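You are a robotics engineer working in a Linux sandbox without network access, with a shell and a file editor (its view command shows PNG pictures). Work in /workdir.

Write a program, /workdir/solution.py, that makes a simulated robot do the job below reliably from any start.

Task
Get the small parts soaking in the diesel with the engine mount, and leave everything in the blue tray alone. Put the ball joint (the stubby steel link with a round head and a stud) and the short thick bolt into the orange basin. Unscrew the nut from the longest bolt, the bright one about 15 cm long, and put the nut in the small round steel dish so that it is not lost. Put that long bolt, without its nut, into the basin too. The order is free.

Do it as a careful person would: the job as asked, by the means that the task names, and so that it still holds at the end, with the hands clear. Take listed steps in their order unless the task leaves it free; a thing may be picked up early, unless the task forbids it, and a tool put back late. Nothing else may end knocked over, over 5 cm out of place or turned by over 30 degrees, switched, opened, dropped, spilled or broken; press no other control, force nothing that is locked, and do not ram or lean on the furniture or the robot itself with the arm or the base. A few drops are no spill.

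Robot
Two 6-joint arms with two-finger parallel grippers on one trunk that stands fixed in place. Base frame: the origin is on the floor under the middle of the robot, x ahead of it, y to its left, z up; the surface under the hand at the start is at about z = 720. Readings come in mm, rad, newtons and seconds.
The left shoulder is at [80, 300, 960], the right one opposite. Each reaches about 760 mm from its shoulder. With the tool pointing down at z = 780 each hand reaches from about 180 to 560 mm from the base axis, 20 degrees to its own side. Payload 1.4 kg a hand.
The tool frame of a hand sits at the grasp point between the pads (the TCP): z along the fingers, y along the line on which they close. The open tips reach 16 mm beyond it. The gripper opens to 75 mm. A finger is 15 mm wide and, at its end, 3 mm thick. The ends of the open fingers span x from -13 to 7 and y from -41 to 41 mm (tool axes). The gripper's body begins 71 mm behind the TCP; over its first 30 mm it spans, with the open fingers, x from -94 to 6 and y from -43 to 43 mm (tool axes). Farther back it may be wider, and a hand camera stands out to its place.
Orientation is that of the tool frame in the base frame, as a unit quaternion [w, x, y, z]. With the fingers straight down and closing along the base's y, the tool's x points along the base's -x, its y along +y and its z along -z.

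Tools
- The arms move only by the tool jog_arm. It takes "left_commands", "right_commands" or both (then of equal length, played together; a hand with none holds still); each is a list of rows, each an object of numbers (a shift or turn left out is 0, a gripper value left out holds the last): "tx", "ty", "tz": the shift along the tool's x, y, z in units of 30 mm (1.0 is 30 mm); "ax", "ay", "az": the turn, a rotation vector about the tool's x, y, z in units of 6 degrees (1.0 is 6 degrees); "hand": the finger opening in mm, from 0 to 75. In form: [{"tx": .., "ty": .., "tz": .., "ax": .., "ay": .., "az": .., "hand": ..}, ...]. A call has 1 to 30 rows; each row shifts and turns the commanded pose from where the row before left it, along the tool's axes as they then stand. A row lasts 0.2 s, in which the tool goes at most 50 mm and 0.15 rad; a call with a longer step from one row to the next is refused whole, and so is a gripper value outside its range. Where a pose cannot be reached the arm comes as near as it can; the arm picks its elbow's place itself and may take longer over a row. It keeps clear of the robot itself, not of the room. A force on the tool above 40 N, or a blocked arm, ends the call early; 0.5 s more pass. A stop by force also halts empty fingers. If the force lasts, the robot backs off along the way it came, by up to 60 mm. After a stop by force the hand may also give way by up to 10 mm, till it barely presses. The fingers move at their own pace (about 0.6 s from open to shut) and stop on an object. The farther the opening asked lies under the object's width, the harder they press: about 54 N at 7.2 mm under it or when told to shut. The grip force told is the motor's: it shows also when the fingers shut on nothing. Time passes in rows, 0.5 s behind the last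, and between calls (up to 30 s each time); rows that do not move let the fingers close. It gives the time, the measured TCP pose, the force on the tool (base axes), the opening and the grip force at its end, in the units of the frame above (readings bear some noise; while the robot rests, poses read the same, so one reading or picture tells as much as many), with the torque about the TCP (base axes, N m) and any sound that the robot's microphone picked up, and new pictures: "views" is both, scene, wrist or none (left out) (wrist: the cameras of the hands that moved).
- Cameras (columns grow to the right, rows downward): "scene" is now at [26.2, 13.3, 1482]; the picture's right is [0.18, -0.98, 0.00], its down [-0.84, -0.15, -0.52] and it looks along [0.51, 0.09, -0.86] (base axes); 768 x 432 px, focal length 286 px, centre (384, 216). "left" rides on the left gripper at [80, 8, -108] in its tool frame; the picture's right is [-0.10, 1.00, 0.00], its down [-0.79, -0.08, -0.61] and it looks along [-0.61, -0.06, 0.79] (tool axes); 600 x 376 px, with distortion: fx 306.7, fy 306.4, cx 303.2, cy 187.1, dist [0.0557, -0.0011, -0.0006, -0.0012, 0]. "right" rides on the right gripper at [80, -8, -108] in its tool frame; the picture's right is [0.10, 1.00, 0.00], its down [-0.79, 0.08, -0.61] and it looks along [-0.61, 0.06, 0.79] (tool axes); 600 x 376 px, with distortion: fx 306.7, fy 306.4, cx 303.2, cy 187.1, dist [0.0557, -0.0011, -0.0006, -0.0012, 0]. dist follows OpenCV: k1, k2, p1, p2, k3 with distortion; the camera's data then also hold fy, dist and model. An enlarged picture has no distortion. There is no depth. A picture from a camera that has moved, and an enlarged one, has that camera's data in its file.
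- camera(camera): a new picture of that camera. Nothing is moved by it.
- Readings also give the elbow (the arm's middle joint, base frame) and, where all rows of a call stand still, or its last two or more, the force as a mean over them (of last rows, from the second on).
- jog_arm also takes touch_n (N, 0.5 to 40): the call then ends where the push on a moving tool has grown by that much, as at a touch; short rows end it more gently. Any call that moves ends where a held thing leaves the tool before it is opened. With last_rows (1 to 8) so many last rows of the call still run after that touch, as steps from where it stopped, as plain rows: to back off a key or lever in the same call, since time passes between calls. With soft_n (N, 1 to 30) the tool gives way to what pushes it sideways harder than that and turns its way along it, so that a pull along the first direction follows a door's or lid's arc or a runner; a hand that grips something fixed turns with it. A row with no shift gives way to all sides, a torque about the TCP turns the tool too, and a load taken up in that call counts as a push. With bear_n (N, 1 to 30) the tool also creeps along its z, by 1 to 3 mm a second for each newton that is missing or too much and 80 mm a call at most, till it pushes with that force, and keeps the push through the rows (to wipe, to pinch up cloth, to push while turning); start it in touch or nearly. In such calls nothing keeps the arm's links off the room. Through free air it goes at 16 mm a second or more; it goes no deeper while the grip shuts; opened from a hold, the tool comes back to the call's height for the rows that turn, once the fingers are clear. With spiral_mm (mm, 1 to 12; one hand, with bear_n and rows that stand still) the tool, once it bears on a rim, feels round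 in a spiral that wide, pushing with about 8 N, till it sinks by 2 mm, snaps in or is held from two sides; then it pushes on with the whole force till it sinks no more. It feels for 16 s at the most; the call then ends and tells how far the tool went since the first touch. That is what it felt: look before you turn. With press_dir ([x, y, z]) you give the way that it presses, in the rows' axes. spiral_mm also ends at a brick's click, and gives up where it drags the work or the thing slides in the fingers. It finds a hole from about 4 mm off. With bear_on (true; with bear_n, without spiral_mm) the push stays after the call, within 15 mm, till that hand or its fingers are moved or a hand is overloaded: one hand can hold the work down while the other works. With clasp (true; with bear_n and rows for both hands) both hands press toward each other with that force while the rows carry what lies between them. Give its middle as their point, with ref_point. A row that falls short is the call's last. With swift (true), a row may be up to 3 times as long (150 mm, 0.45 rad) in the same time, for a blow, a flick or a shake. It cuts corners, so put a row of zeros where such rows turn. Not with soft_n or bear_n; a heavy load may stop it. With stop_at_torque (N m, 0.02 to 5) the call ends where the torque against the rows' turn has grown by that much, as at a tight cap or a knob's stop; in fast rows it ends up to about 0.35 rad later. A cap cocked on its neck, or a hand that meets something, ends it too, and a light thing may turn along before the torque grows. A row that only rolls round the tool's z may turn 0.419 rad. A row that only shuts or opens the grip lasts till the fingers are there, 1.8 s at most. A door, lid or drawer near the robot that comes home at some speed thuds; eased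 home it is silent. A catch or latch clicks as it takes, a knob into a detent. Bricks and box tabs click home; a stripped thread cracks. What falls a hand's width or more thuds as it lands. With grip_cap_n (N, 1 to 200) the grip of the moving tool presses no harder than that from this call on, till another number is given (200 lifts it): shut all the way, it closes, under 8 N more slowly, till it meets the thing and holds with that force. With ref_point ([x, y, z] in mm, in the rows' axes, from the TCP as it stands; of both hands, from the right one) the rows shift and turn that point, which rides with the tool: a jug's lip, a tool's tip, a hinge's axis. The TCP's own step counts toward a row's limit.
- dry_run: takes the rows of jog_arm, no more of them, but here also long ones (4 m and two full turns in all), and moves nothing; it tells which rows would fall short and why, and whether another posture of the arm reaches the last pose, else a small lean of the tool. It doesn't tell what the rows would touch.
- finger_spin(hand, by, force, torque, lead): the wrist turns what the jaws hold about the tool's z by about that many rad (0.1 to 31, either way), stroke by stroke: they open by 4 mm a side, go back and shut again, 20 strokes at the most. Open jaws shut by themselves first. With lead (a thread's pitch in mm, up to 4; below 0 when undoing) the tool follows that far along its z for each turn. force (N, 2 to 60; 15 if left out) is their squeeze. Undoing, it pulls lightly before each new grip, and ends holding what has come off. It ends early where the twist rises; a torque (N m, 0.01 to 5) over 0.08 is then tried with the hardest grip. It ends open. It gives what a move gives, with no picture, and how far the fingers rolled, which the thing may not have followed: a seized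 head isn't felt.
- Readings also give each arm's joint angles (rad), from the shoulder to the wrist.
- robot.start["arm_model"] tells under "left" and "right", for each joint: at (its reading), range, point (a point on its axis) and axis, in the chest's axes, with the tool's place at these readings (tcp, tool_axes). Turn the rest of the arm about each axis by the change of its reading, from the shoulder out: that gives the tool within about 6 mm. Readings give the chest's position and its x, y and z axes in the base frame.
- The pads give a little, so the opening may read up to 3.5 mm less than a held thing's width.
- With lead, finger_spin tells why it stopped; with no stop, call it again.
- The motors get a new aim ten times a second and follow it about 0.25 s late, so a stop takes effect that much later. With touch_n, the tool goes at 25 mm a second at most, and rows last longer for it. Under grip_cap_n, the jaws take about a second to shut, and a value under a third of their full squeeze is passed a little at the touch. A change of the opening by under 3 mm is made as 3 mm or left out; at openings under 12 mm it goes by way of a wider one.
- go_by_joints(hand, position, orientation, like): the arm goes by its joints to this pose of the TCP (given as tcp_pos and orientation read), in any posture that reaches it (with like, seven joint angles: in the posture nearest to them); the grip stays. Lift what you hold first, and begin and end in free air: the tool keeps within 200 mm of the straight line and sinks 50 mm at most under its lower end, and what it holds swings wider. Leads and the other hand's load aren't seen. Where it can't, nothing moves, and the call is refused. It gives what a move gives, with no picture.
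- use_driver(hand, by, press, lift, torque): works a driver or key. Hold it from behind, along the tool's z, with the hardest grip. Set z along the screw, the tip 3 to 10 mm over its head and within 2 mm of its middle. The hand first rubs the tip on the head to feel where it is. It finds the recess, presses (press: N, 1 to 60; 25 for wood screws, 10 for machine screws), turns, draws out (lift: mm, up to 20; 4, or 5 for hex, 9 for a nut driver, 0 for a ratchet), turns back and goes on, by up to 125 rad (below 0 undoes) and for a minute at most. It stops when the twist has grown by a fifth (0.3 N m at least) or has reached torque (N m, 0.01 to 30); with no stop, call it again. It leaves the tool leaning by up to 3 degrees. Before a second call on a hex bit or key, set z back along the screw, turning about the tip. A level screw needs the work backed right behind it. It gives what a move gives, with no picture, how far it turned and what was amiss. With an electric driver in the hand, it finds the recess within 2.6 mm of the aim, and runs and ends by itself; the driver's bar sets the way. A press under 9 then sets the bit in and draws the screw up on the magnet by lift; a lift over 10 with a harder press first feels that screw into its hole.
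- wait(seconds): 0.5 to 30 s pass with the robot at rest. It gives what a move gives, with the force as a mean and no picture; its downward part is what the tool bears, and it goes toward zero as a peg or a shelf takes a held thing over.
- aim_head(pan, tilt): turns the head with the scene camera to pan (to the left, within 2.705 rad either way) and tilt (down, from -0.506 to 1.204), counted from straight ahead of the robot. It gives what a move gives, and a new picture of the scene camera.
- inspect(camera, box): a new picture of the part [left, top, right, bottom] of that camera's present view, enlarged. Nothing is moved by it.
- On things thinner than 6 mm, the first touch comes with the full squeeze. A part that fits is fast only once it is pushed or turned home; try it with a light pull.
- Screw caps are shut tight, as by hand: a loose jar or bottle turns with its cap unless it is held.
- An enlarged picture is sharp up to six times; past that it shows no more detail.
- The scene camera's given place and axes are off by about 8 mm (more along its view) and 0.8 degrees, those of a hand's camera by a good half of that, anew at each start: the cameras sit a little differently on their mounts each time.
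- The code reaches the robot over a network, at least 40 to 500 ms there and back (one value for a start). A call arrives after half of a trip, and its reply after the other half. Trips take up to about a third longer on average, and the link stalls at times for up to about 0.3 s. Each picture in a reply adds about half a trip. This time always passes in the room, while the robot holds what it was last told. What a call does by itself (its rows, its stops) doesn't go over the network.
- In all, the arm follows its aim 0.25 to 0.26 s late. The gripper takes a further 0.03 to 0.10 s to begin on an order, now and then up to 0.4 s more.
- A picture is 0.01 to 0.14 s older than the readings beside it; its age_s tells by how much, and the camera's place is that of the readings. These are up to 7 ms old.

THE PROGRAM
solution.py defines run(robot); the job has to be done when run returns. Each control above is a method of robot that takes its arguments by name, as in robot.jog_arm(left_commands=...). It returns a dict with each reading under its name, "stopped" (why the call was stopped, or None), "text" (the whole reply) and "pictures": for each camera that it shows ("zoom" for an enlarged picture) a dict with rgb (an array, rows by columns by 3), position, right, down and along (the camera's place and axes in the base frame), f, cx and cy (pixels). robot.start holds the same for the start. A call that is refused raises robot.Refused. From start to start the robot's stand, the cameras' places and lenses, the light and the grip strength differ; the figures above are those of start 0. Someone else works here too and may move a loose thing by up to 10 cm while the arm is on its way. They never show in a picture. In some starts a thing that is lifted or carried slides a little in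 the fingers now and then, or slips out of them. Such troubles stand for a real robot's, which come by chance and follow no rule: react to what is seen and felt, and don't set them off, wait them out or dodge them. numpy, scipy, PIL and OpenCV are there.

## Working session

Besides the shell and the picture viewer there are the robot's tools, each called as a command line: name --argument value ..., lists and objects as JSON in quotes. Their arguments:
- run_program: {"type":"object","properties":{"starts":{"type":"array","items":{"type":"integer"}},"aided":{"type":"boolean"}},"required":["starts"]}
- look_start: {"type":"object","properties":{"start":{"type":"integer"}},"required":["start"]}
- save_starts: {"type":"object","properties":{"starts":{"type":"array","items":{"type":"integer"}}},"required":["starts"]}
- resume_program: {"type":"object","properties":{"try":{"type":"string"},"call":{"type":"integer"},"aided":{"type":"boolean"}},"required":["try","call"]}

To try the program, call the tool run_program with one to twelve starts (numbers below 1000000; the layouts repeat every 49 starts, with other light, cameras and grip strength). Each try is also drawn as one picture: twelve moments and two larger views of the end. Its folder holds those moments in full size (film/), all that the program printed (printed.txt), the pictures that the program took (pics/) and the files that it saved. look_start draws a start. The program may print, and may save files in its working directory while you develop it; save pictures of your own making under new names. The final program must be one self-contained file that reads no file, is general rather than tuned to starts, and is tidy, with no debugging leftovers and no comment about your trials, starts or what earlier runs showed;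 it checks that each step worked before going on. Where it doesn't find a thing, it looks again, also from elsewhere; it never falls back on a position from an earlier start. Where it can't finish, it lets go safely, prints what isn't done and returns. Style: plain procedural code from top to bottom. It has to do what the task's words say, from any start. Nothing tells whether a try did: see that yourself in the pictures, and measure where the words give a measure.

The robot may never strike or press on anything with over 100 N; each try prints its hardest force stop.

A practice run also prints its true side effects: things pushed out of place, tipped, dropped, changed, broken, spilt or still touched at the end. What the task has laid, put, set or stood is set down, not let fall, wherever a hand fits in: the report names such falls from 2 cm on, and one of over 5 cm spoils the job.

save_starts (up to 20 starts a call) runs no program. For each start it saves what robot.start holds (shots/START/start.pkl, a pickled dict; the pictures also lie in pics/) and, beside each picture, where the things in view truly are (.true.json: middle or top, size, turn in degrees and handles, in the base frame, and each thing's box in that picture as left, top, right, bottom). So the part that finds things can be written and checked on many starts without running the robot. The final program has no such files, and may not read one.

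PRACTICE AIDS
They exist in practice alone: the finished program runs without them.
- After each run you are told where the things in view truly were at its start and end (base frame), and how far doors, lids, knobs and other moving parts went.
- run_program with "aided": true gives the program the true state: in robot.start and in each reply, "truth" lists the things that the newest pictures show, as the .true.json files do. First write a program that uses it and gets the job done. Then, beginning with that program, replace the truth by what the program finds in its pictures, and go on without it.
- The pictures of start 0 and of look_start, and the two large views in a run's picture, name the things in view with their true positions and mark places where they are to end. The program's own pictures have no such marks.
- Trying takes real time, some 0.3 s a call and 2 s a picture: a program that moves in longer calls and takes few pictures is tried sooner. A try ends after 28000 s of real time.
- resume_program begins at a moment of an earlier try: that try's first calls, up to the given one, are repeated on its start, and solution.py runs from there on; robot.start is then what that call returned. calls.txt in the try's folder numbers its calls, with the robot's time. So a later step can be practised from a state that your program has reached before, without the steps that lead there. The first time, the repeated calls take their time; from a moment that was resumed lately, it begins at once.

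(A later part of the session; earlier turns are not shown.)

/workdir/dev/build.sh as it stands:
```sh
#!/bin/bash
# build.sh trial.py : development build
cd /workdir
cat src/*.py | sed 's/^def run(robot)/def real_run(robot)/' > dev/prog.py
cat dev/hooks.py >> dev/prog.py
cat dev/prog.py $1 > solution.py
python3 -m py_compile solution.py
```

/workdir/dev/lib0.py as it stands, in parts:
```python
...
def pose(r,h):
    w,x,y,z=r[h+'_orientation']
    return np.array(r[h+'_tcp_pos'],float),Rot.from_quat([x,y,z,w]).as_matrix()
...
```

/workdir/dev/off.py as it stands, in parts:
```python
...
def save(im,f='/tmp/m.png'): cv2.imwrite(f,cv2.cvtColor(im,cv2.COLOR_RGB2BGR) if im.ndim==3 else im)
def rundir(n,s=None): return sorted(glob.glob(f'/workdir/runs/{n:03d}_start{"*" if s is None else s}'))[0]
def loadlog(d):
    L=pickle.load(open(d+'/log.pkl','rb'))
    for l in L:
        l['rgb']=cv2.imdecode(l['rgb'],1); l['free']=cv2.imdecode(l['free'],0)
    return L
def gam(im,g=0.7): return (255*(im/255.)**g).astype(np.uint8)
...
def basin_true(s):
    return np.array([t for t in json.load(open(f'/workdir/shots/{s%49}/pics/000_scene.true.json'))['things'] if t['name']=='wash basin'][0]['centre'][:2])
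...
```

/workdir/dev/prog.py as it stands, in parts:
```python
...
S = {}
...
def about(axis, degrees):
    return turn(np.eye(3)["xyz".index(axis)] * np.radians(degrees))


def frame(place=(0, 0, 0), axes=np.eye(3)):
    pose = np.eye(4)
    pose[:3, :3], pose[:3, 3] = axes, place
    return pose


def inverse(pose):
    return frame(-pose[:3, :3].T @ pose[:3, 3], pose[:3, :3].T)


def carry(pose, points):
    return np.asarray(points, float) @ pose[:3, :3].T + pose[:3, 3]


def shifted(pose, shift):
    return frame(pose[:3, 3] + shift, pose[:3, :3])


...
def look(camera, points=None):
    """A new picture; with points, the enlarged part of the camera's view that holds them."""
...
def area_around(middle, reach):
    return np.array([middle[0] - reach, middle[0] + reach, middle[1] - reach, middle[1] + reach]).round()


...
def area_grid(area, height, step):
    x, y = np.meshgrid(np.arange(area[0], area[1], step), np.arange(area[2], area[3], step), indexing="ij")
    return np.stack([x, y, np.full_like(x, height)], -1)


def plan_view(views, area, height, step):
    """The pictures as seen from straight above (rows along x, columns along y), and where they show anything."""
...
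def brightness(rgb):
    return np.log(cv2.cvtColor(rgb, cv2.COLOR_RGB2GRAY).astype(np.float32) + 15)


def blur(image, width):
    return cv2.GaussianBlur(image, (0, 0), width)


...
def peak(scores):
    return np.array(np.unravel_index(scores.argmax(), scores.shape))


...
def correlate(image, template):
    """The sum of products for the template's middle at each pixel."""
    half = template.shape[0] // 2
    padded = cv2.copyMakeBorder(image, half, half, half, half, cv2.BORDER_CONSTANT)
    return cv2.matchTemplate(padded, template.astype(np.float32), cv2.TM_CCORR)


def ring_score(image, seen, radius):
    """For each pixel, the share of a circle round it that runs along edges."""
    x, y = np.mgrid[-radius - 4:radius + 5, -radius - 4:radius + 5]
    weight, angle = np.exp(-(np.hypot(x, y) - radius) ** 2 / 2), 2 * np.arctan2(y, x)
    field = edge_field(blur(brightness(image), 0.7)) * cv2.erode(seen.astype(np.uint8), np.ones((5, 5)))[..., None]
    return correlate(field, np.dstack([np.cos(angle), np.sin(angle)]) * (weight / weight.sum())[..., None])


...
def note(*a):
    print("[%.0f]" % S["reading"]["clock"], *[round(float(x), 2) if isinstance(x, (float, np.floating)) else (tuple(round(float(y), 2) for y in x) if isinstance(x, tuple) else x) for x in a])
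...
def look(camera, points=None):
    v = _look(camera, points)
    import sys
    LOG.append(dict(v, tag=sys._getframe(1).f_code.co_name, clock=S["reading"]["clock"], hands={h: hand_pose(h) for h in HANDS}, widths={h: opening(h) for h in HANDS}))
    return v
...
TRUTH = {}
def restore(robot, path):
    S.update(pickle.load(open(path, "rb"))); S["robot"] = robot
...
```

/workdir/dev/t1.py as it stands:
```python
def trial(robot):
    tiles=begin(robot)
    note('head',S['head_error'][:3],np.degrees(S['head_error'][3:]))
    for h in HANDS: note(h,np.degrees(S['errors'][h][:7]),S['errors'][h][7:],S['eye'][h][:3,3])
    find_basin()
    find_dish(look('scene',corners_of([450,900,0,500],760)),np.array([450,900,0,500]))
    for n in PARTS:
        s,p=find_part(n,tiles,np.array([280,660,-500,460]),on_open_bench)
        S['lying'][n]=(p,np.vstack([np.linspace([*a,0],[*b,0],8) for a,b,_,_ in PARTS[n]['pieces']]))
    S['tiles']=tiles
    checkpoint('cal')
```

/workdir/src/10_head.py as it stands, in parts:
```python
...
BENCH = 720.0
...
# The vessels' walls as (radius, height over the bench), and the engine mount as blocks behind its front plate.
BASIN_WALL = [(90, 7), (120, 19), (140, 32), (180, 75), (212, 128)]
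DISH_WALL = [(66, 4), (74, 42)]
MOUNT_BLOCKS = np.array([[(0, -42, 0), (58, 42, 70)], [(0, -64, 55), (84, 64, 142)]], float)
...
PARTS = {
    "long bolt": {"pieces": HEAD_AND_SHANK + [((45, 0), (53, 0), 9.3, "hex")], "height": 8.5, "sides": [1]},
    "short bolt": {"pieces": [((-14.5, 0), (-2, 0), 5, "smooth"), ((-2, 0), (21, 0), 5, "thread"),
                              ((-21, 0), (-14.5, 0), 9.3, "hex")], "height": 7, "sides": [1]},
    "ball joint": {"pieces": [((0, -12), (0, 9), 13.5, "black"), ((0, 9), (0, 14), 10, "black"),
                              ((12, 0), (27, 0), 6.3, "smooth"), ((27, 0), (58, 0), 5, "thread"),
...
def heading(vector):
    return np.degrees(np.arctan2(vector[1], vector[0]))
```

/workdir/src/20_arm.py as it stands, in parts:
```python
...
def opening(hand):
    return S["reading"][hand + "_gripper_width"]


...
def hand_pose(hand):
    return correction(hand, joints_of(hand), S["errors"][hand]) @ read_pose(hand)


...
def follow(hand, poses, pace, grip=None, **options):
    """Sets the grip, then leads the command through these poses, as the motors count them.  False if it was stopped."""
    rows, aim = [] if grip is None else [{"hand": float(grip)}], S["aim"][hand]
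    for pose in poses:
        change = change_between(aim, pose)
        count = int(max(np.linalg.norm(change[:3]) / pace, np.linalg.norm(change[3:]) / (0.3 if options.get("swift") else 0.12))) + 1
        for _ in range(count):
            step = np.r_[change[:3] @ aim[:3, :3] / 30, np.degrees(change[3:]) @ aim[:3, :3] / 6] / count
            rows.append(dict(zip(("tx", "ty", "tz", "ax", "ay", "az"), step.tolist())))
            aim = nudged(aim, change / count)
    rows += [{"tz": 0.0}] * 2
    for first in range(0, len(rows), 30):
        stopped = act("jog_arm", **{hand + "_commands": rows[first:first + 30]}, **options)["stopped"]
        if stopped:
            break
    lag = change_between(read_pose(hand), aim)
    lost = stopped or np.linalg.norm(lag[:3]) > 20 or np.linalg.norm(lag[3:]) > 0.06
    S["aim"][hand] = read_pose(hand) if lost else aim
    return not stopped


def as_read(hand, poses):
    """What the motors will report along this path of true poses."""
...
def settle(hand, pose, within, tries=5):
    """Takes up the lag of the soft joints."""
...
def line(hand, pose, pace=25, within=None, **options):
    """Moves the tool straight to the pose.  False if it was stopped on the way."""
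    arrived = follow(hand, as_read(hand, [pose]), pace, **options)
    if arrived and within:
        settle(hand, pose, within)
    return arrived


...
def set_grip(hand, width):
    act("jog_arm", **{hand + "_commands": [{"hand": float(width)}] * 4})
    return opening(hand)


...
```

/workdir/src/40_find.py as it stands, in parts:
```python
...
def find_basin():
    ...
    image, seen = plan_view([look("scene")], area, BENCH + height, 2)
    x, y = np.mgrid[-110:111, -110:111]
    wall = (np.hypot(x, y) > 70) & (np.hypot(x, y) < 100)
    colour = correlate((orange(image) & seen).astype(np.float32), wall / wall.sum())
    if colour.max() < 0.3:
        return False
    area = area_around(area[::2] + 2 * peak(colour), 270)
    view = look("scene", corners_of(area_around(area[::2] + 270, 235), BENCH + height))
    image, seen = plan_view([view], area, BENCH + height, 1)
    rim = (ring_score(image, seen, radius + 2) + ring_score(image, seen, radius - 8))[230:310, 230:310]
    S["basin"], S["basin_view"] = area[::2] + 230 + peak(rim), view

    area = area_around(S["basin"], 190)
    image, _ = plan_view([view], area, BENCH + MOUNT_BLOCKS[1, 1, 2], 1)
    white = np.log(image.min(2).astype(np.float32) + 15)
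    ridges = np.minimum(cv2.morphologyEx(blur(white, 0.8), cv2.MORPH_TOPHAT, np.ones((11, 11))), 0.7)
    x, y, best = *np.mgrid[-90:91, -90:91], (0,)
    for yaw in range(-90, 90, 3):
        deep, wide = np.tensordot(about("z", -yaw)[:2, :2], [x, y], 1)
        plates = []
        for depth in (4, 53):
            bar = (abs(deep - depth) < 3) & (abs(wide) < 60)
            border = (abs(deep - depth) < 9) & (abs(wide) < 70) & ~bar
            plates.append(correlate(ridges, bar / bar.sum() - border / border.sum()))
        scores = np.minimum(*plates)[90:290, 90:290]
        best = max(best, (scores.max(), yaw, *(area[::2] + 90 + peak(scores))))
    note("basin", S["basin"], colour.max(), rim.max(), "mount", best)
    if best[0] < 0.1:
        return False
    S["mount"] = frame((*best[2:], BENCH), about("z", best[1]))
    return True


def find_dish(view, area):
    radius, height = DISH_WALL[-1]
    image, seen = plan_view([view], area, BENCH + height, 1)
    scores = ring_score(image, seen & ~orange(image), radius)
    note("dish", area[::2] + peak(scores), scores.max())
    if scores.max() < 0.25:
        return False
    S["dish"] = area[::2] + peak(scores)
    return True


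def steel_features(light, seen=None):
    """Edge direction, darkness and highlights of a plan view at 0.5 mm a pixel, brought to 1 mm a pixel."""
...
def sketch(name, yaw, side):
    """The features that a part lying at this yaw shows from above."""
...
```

View /tmp/m.png

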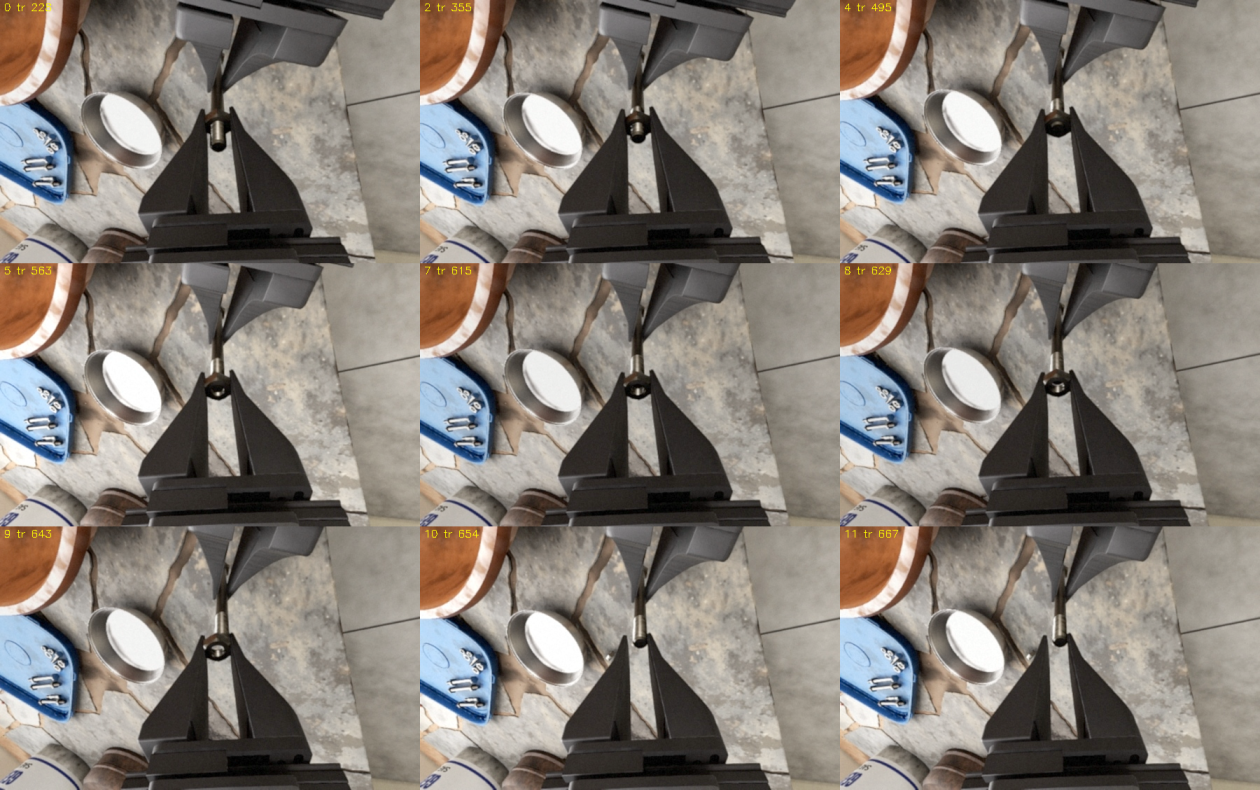

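```bash
cd /workdir; python3 - <<'E'
p='src/20_arm.py'; s=open(p).read()
s=s.replace('(0.3 if options.get("swift") else 0.12)','(0.42 if options.get("swift") else 0.12)')
s=s.replace('''    rows += [{"tz": 0.0}] * 2
''','''    rows.append({"tz": 0.0})
''')
open(p,'w').write(s)
E
cat > dev/t7.py <<'E'
def tr(*names):
    TRUTH.clear(); look('left')
    note('   truth',*[(TRUTH[n]['centre'],TRUTH[n].get('yaw'),TRUTH[n].get('tilt')).__repr__() for n in names if n in TRUTH])
def trial(robot):
    restore(robot,'/workdir/runs/013_start1/S_on.pkl'); S['reading']=robot.wait(seconds=0.5)
    G0=inverse(hand_pose('right'))@S['B']; G=G0@frame((0,4,-4))
    bolt=lambda:hand_pose('right')@G
    L=lambda a,roll:bolt()@frame((a,0,0),about('y',-90)@about('z',180+roll))
    at=lambda:carry(inverse(bolt()),hand_pose('left')[:3,3])
    F=lambda:(np.array(S['reading']['left_wrist_force'])@bolt()[:3,0]).round(1)
    a=56; lo,hi=-105,75
    follow('left',as_read('left',[L(a,r) for r in np.linspace(-45,hi,9)]),10,grip=38,swift=True)
    for k in range(10):
        p0=at()
        if np.linalg.norm(p0-[a,0,0])>1.5: settle('left',L(a,hi),1.2)
        S['aim']['left']=as_read('left',[L(a,hi)])[0]
        p1=at()
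        follow('left',as_read('left',[L(a+0.75*i/8,r) for i,r in enumerate(np.linspace(hi,lo,9))])[1:],10,grip=14 if k!=7 else 38,swift=True); a+=0.75*(k!=7)
        p2=at(); y=L(a,lo)[:3,1]@bolt()[:3,:3]; x=L(a,lo)[:3,0]@bolt()[:3,:3]
        d=(p2@y)*y+((p1+p2)@x/2)*x
        note(k,'back',p0.round(1),'set',p1.round(1),'turned',p2.round(1),'w',opening('left'),'G',(inverse(G0)@G)[:3,3].round(1),hand_pose('right')[:3,3].round(1))
        if k!=7: G=G@frame(0.7*d)
        if k in (6,7,8):
            r0=hand_pose('right')[:3,3]; out=[F()]; base=L(a,lo); ax=bolt()[:3,0]
            for pull in ((4,8,12,16) if k<8 else (14,)):
                line('left',shifted(base,ax*pull),pace=8); out.append((pull,round(float(at()[0]-p2[0]),1),round(float((hand_pose('right')[:3,3]-r0)@ax),1),float(F())))
            line('left',base,pace=8); note('pull',out)
        if k%3==0: tr('longest bolt','bolt nut')
        follow('left',as_read('left',[L(a,r) for r in np.linspace(lo,hi,9)])[1:],10,grip=38,swift=True)
    tr('longest bolt','bolt nut')
    for h in (60,66,68,70,72,74,76,78):
        line('left',L(h+6,hi),pace=8,within=0.8,grip=30); p=at(); follow('left',[],10,grip=12); note('probe',p.round(1),opening('left'),'nut at',a-7)
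    set_grip('left',30); tr('longest bolt','bolt nut')
E
dev/build.sh dev/t7.py
```

```text
(no output)
```

resume_program --try "013_start1" --call 136 --aided true

```text
start 1: the program ran to its end; ended at 360 s after 107 calls; force stops 0; side effects: long bolt is still touched; picture: runs/017_start1/film.png
truly, at the start (base frame, mm): ball joint middle [456.0, -253.0, 730.0], turned -90.0 degrees; wash basin middle [640.0, 0.0, 789.0], turned -90.0 degrees; thick short bolt middle [389.0, -170.0, 727.0], turned -90.0 degrees; longest bolt middle [427.0, 270.0, 728.0], turned -90.0 degrees; bolt nut middle [378.0, 270.0, 728.0], turned -90.0 degrees; ball stud middle [479.0, -284.0, 732.0], turned to -0.0 degrees (shut 0.0, open 22.0); steel parts dish middle [670.0, 320.0, 741.0], turned -90.0 degrees; wash rag middle [599.0, -91.0, 733.0], its own corners [[570.0, -119.0, 750.0], [632.0, -120.0, 740.0], [629.0, -61.0, 724.0], [568.0, -60.0, 729.0]], 96% lying open; emery paper middle [578.0, 27.0, 734.0], its own corners [[570.0, -2.0, 724.0], [609.0, 30.0, 724.0], [583.0, 57.0, 724.0], [545.0, 24.0, 730.0]], 83% lying open; engine mount middle [687.0, 3.0, 793.0], turned 120.0 degrees
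truly, at the end (base frame, mm): ball joint middle [456.0, -253.0, 730.0], turned -90.0 degrees; wash basin middle [640.0, 0.0, 789.0], turned -90.0 degrees; thick short bolt middle [389.0, -170.0, 727.0], turned -90.0 degrees; longest bolt middle [438.0, 279.0, 824.0], turned -122.0 degrees; bolt nut middle [424.0, 290.0, 876.0], turned 70.0 degrees; steel parts dish middle [670.0, 320.0, 741.0], turned -90.0 degrees; emery paper middle [577.0, 26.0, 734.0], its own corners [[570.0, -3.0, 724.0], [608.0, 30.0, 724.0], [583.0, 56.0, 724.0], [545.0, 24.0, 730.0]], 84% lying open; stud nut middle [680.0, 40.0, 832.0], turned 120.0 degrees; engine mount middle [687.0, 3.0, 793.0], turned 120.0 degrees; wash rag middle [599.0, -91.0, 733.0], its own corners [[571.0, -119.0, 750.0], [632.0, -121.0, 740.0], [629.0, -61.0, 724.0], [568.0, -60.0, 729.0]], 97% lying open
truly, parts that move: ball stud turns from 0 (shut) to 22 (open) degrees: -0 at the start, -0 to -0 on the way, -0 at the end
[220] 0 back [55.4 -2.4  7.5] set [57.  -0.7  0.7] turned [58.1 -4.3 -0.6] w 16.3 G [-0.  4. -4.] [440.7 272.9 825.4]
[220]    truth ([442.0, 276.0, 825.0], -124.0, 20) ([429.0, 286.0, 871.0], 70.0, 20)
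[226] 1 back [56.7  1.3  5.2] set [57.2  1.  -0.2] turned [57.2 -3.2 -3.4] w 16.5 G [ 0.   2.3 -4.1] [437.  275.5 824.5]
[238] 2 back [56.4  0.9 -3. ] set [57.1  0.6 -3. ] turned [58.8 -1.2 -1. ] w 16.7 G [ 0.   1.7 -6. ] [437.4 275.2 824.9]
[243] 3 back [58.2  0.   0.7] set [58.2  0.   0.7] turned [58.6 -1.3 -0.5] w 16.5 G [ 0.   1.2 -6.6] [437.7 275.  825.2]
[243]    truth ([437.0, 280.0, 825.0], -123.0, 19) ([424.0, 290.0, 873.0], -110.0, 19)
[249] 4 back [59.3  0.5  0.8] set [59.3  0.5  0.8] turned [60.9 -0.2  0. ] w 16.7 G [ 0.   0.8 -6.8] [437.7 275.  824.9]
[255] 5 back [58.9  1.   0.4] set [58.9  1.   0.4] turned [60.4 -0.8 -0.2] w 16.7 G [ 0.   1.  -6.7] [437.8 275.  824.9]
[264] 6 back [59.7  1.3 -0.7] set [61.7  0.4 -0.5] turned [64.1 -0.7  0. ] w 16.5 G [ 0.   1.  -6.7] [438.6 274.1 825.1]
[270] pull [np.float64(-0.9), (4, 0.1, -0.0, -0.6), (8, -0.0, 0.7, -1.8), (12, 0.3, 2.9, -3.7), (16, 0.6, 6.0, -3.9)]
[270]    truth ([437.0, 281.0, 830.0], -123.0, 19) ([422.0, 291.0, 880.0], 70.0, 19)
[277] 7 back [63.  -2.1  1.4] set [61.   0.5 -0.6] turned [60.3  0.9 -1.8] w 37.6 G [ 0.   0.8 -6.6] [438.3 275.5 828.4]
[283] pull [np.float64(-0.8), (4, 3.3, -0.1, -1.4), (8, 6.7, -0.1, -2.1), (12, 9.5, -0.2, -2.0), (16, 13.0, -0.2, -2.6)]
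[288] 8 back [60.9  0.8 -0.1] set [60.9  0.8 -0.1] turned [62.5 -0.5 -0.2] w 16.7 G [ 0.   0.8 -6.6] [437.8 275.2 825.8]
[291] pull [np.float64(-1.8), (14, 0.3, 5.7, -4.7)]
[300] 9 back [65.4  1.1  0.2] set [62.9 -0.1 -0.5] turned [62.7 -0.7 -0.4] w 16.7 G [ 0.   0.9 -6.6] [437. 275. 825.]
[300]    truth ([436.0, 280.0, 824.0], -123.0, 19) ([422.0, 291.0, 877.0], 70.0, 19)
[303]    truth ([436.0, 280.0, 824.0], -123.0, 19) ([422.0, 291.0, 877.0], 70.0, 19)
[309] probe [66.4  0.  -1.2] 16.5 nut at 55.75
[317] probe [72.2 -0.1 -0.5] 16.5 nut at 55.75
[323] probe [73.9 -0.2 -0.3] 16.3 nut at 55.75
[330] probe [76.4 -0.3 -0.5] 16.1 nut at 55.75
[338] probe [77.4 -0.3 -0.8] 16.1 nut at 55.75
[346] probe [81.6 -0.3  1.4] 12.2 nut at 55.75
[350] probe [82.3  0.2 -0.3] 12.2 nut at 55.75
[358] probe [85.2  0.2 -0.2] 12.2 nut at 55.75
[360]    truth ([438.0, 279.0, 824.0], -122.0, 19) ([424.0, 290.0, 876.0], 70.0, 19)
real 298 cpu 1
```

```bash
cd /workdir; head -20 runs/017_start1/printed.txt
```

```text
[220] 0 back [55.4 -2.4  7.5] set [57.  -0.7  0.7] turned [58.1 -4.3 -0.6] w 16.3 G [-0.  4. -4.] [440.7 272.9 825.4]
[220]    truth ([442.0, 276.0, 825.0], -124.0, 20) ([429.0, 286.0, 871.0], 70.0, 20)
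[226] 1 back [56.7  1.3  5.2] set [57.2  1.  -0.2] turned [57.2 -3.2 -3.4] w 16.5 G [ 0.   2.3 -4.1] [437.  275.5 824.5]
[238] 2 back [56.4  0.9 -3. ] set [57.1  0.6 -3. ] turned [58.8 -1.2 -1. ] w 16.7 G [ 0.   1.7 -6. ] [437.4 275.2 824.9]
[243] 3 back [58.2  0.   0.7] set [58.2  0.   0.7] turned [58.6 -1.3 -0.5] w 16.5 G [ 0.   1.2 -6.6] [437.7 275.  825.2]
[243]    truth ([437.0, 280.0, 825.0], -123.0, 19) ([424.0, 290.0, 873.0], -110.0, 19)
[249] 4 back [59.3  0.5  0.8] set [59.3  0.5  0.8] turned [60.9 -0.2  0. ] w 16.7 G [ 0.   0.8 -6.8] [437.7 275.  824.9]
[255] 5 back [58.9  1.   0.4] set [58.9  1.   0.4] turned [60.4 -0.8 -0.2] w 16.7 G [ 0.   1.  -6.7] [437.8 275.  824.9]
[264] 6 back [59.7  1.3 -0.7] set [61.7  0.4 -0.5] turned [64.1 -0.7  0. ] w 16.5 G [ 0.   1.  -6.7] [438.6 274.1 825.1]
[270] pull [np.float64(-0.9), (4, 0.1, -0.0, -0.6), (8, -0.0, 0.7, -1.8), (12, 0.3, 2.9, -3.7), (16, 0.6, 6.0, -3.9)]
[270]    truth ([437.0, 281.0, 830.0], -123.0, 19) ([422.0, 291.0, 880.0], 70.0, 19)
[277] 7 back [63.  -2.1  1.4] set [61.   0.5 -0.6] turned [60.3  0.9 -1.8] w 37.6 G [ 0.   0.8 -6.6] [438.3 275.5 828.4]
[283] pull [np.float64(-0.8), (4, 3.3, -0.1, -1.4), (8, 6.7, -0.1, -2.1), (12, 9.5, -0.2, -2.0), (16, 13.0, -0.2, -2.6)]
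[288] 8 back [60.9  0.8 -0.1] set [60.9  0.8 -0.1] turned [62.5 -0.5 -0.2] w 16.7 G [ 0.   0.8 -6.6] [437.8 275.2 825.8]
[291] pull [np.float64(-1.8), (14, 0.3, 5.7, -4.7)]
[300] 9 back [65.4  1.1  0.2] set [62.9 -0.1 -0.5] turned [62.7 -0.7 -0.4] w 16.7 G [ 0.   0.9 -6.6] [437. 275. 825.]
[300]    truth ([436.0, 280.0, 824.0], -123.0, 19) ([422.0, 291.0, 877.0], 70.0, 19)
[303]    truth ([436.0, 280.0, 824.0], -123.0, 19) ([422.0, 291.0, 877.0], 70.0, 19)
[309] probe [66.4  0.  -1.2] 16.5 nut at 55.75
[317] probe [72.2 -0.1 -0.5] 16.5 nut at 55.75
```

```bash
cd /workdir; cat > /tmp/x.py <<'E'
import sys; sys.path.insert(0,'/workdir/dev')
from off import *
ims=[]
for s in (0,1,3):
    d=rundir(9,s); S.update(pickle.load(open(d+'/S_cal.pkl','rb'))); b=basin_true(s)
    row=[]
    for c,h,r in (((-213,270),728.5,(95,30)),((-251,-170),727,(95,30)),((-184,-265),731,(95,45))):
        a=np.array([b[0]+c[0]-r[0],b[0]+c[0]+r[0],b[1]+c[1]-r[1],b[1]+c[1]+r[1]])
        im,seen=plan_view(S['tiles'],a,h,0.4); row.append(gam(im)[::-1,::-1])
    im,seen=plan_view([S['basin_view']],area_around(b,237.5),850,1); row.append(gam(im,0.6)[::-1,::-1][:475,:475])
    ims.append(np.hstack([r[:475] for r in row]))
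save(np.vstack(ims[:2]))
E
python3 /tmp/x.py
```

```text
(no output)
```

View /tmp/m.png

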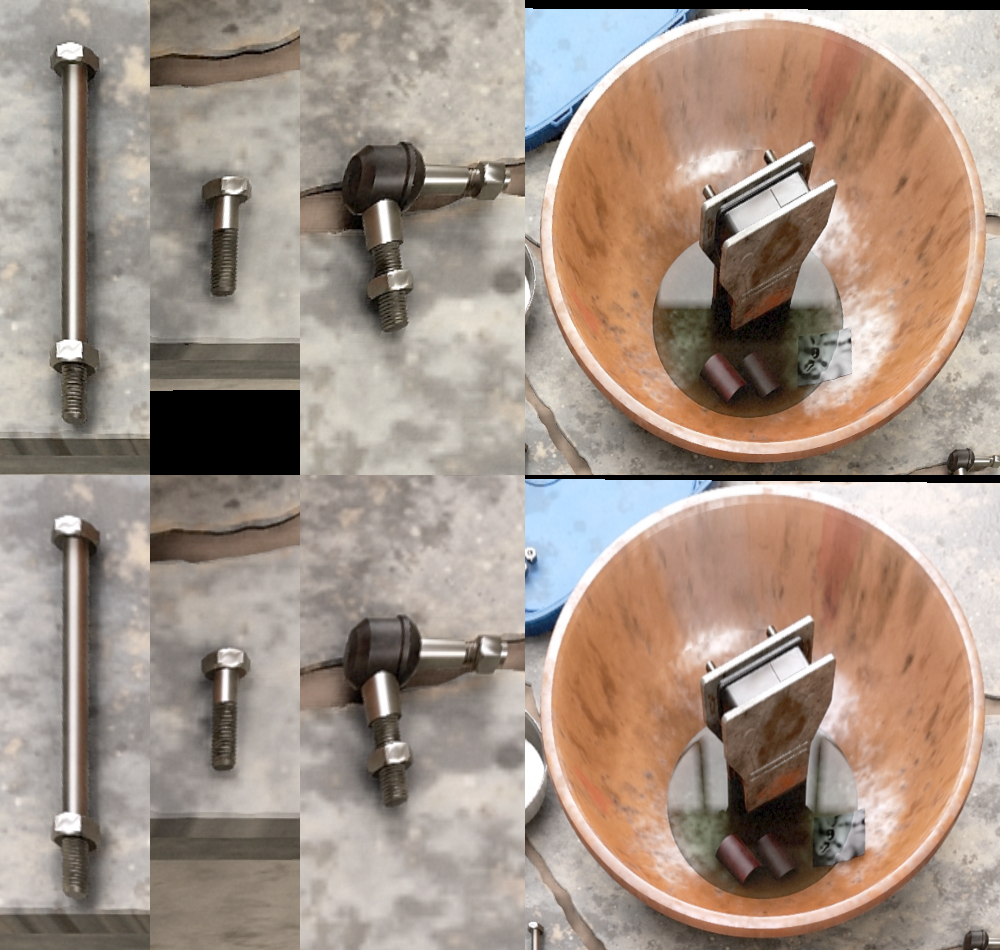

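```bash
cd /workdir; cat > dev/d2.py <<'E'
from off import *
def mount(view,basin):
    area=area_around(basin,190)
    image,_=plan_view([view],area,862,1)
    light=blur(np.log(image.min(2).astype(np.float32)+15),1.8)
    (xx,xy),(_,yy)=[np.gradient(g) for g in np.gradient(light)]
    x,y=np.mgrid[-105:106,-105:106]; best=(0,)
    for yaw in range(-90,90,2):
        c,s=np.cos(np.radians(yaw)),np.sin(np.radians(yaw))
        ridge=np.clip(-(c*c*xx+2*c*s*xy+s*s*yy)/0.05,0,1).astype(np.float32)
        deep,wide=c*x+s*y,c*y-s*x
        lines=np.exp(-(deep-D0)**2)+np.exp(-(deep-D1)**2)
        bars=lines*(abs(wide)<60); ends=lines*(abs(wide)>66)*(abs(wide)<82)
        sc=correlate(ridge,(bars-ends)/bars.sum())[90:290,90:290]
        best=max(best,(sc.max(),yaw,*(area[::2]+90+peak(sc))))
    return best
for s in (0,1,3):
    d=rundir(9,s); S.update(pickle.load(open(d+'/S_cal.pkl','rb'))); b=basin_true(s); v=S['basin_view']
    for h in (856,858,860):
        a=area_around(b,270); im,seen=plan_view([v],a,h,1); out=[]
        for r in (208,209,210,211,212,218,219,220,221,222):
            sc=ring_score(im,seen,r)[250:290,250:290]; out.append((r,round(float(sc.max()),2),*(peak(sc)-20).tolist()))
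        print(s,h,max(out[:5],key=lambda o:o[1]),max(out[5:],key=lambda o:o[1]))
    for D0,D1 in ((3,50),(3,52),(3,54)):
        m=mount(v,b); print('   mount',D0,D1,round(m[0],2),m[1],np.array(m[2:])-b)
E
python3 dev/d2.py
```

```text
0 856 (210, 0.68, 1, -1) (220, 0.66, 0, 0)
0 858 (209, 0.69, 0, 0) (219, 0.65, -2, 0)
0 860 (208, 0.68, -2, 0) (219, 0.65, -3, 0)
   mount 3 50 0.87 30 [  8. -16.]
   mount 3 52 0.67 32 [-33. -40.]
   mount 3 54 0.69 30 [-35. -40.]
1 856 (209, 0.75, 1, 0) (220, 0.64, 0, 0)
1 858 (209, 0.73, -1, 0) (219, 0.64, -2, 0)
1 860 (208, 0.75, -2, 0) (218, 0.63, -4, 0)
   mount 3 50 0.91 30 [  9. -18.]
   mount 3 52 0.56 32 [-31. -44.]
   mount 3 54 0.57 30 [-34. -44.]
3 856 (210, 0.62, 3, -1) (220, 0.56, 1, -1)
3 858 (209, 0.63, 0, -1) (220, 0.55, -1, -1)
3 860 (208, 0.63, -2, -1) (219, 0.56, -3, -1)
   mount 3 50 0.9 30 [ 10. -19.]
   mount 3 52 0.58 30 [-31. -43.]
   mount 3 54 0.56 30 [-34. -42.]
```

```bash
cd /workdir; python3 - <<'E'
p='src/40_find.py'; s=open(p).read()
a=s.index('    image, seen = plan_view([view], area, BENCH + height, 1)\n    rim =')
b=s.index('def find_dish')
s=s[:a]+'''    image, seen = plan_view([view], area, BENCH + height, 1)
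    rim = np.minimum(ring_score(image, seen, radius + 5), ring_score(image, seen, radius - 5))[230:310, 230:310]
    basin = area[::2] + 230 + peak(rim)
    score, mount = find_mount(view, basin)
    note("basin", basin, colour.max(), rim.max(), "mount", score, mount[:2, 3] - basin, heading(mount[:, 0]))
    if rim.max() < 0.2 or score < 0.5:
        return False
    S.update(basin=basin, mount=mount)
    return True


def find_mount(view, basin):
    """The best fit of the bright top edges of the engine mount's two plates: its score and the mount's pose."""
    area = area_around(basin, 190)
    image, _ = plan_view([view], area, BENCH + MOUNT_BLOCKS[1, 1, 2], 1)
    (xx, xy), (_, yy) = map(np.gradient, np.gradient(blur(np.log(image.min(2).astype(np.float32) + 15), 1.8)))
    x, y, best = *np.mgrid[-105:106, -105:106], (0, 0, 0, 0)
    for yaw in range(-90, 90, 2):
        c, s = about("z", yaw)[:2, 0].tolist()
        ridges = np.clip(-20 * (c * c * xx + 2 * c * s * xy + s * s * yy), 0, 1)
        deep, wide = c * x + s * y, abs(c * y - s * x)
        lines = np.exp(-(deep - 3) ** 2) + np.exp(-(deep - 50) ** 2)
        plates, beyond = lines * (wide < 60), lines * (abs(wide - 74) < 8)
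        scores = correlate(cv2.dilate(ridges, np.ones((2, 2))), (plates - beyond) / plates.sum())[90:290, 90:290]
        best = max(best, (scores.max(), yaw, *(area[::2] + 90 + peak(scores))))
    return best[0], frame((*best[2:], BENCH), about("z", best[1]))


'''+s[b:]
open(p,'w').write(s)
p='src/10_head.py'; s=open(p).read()
s=s.replace("BASIN_WALL = [(90, 7), (120, 19), (140, 32), (180, 75), (212, 128)]","BASIN_WALL = [(85, 4), (98, 9), (120, 19), (140, 31), (180, 75), (215, 137)]")
open(p,'w').write(s)
E
dev/build.sh dev/t1.py
cat > dev/d3.py <<'E'
from off import *
def variants(name,views,area):
    height=BENCH+PARTS[name]['height']; image,seen=plan_view(views,area,height,0.5)
    F=steel_features(brightness(image),seen); spots=area_grid(area,height,1.0); res={}
    for yaw in range(0,360,4):
      for side in PARTS[name]['sides']:
        T=sketch(name,yaw,side); w=np.minimum(1,4*blur(np.linalg.norm(T,axis=2),2))
        e=np.maximum(correlate((F**2).sum(2),w),0); own=(T**2).sum(); c=correlate(F,T)
        for k,sc in (('dice',2*c/(e+own)),('plain',c/own),('cos',c/np.sqrt(own*np.maximum(e,own/2)))):
            res.setdefault(k,[]).append((round(float(sc.max()),2),yaw,side,spots[tuple(peak(sc))][:2]))
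    for k,r in res.items():
        r.sort(key=lambda x:-x[0]); o=[x for x in r if abs((x[1]-r[0][1]+180)%360-180)>30 or x[2]!=r[0][2]][0]
        print('  ',name,k,*r[0],'| next',*o)
for s in (0,1,3):
    d=rundir(9,s); S.update(pickle.load(open(d+'/S_cal.pkl','rb'))); b=basin_true(s); print(s,b,find_mount(S['basin_view'],b)[0])
    variants('long bolt',S['tiles'],area_around(b+[-213,270],110))
    if s==1: variants('long bolt',[loadlog(rundir(10))[0]],area_around(b+[-213,270],110))
    if s<2:
      variants('short bolt',S['tiles'],area_around(b+[-251,-170],50))
      variants('ball joint',S['tiles'],area_around(b+[-184,-265],70))
E
python3 dev/d3.py
```

```text
0 [ 590. -100.] 0.96879077
   long bolt dice 0.83 180 1 [380. 170.] | next 0.8 0 1 [402. 170.]
   long bolt plain 0.97 180 1 [380. 170.] | next 0.88 0 1 [402. 170.]
   long bolt cos 0.84 180 1 [380. 170.] | next 0.8 0 1 [402. 170.]
   short bolt dice 0.69 176 1 [ 340. -270.] | next 0.53 92 1 [ 292. -308.]
   short bolt plain 0.93 176 1 [ 340. -270.] | next 0.68 4 1 [ 335. -269.]
   short bolt cos 0.71 176 1 [ 340. -270.] | next 0.55 92 1 [ 292. -308.]
   ball joint dice 0.49 176 1 [ 430. -355.] | next 0.45 180 -1 [ 429. -354.]
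   ball joint plain 0.63 180 1 [ 429. -354.] | next 0.55 180 -1 [ 429. -354.]
   ball joint cos 0.51 180 1 [ 429. -354.] | next 0.46 180 -1 [ 429. -354.]
1 [640.   0.] 0.97252655
   long bolt dice 0.77 180 1 [431. 270.] | next 0.74 0 1 [453. 270.]
   long bolt plain 0.91 180 1 [431. 270.] | next 0.83 0 1 [453. 270.]
   long bolt cos 0.78 180 1 [431. 270.] | next 0.75 0 1 [453. 270.]
   long bolt dice 0.72 180 1 [432. 269.] | next 0.71 0 1 [453. 269.]
   long bolt plain 0.61 0 1 [453. 269.] | next 0.61 180 1 [432. 269.]
   long bolt cos 0.73 180 1 [432. 269.] | next 0.72 0 1 [453. 269.]
   short bolt dice 0.74 176 1 [ 391. -170.] | next 0.53 92 1 [ 342. -208.]
   short bolt plain 0.97 176 1 [ 391. -170.] | next 0.65 4 1 [ 385. -169.]
   short bolt cos 0.76 176 1 [ 391. -170.] | next 0.54 92 1 [ 342. -208.]
   ball joint dice 0.48 176 1 [ 480. -254.] | next 0.45 184 -1 [ 480. -253.]
   ball joint plain 0.61 180 1 [ 479. -254.] | next 0.54 184 -1 [ 479. -253.]
   ball joint cos 0.5 180 1 [ 479. -254.] | next 0.46 184 -1 [ 480. -253.]
3 [690. -50.] 0.9694288
   long bolt dice 0.8 180 1 [482. 219.] | next 0.77 0 1 [504. 219.]
   long bolt plain 0.93 180 1 [482. 219.] | next 0.84 0 1 [504. 219.]
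   long bolt cos 0.81 180 1 [482. 219.] | next 0.77 0 1 [504. 219.]
```

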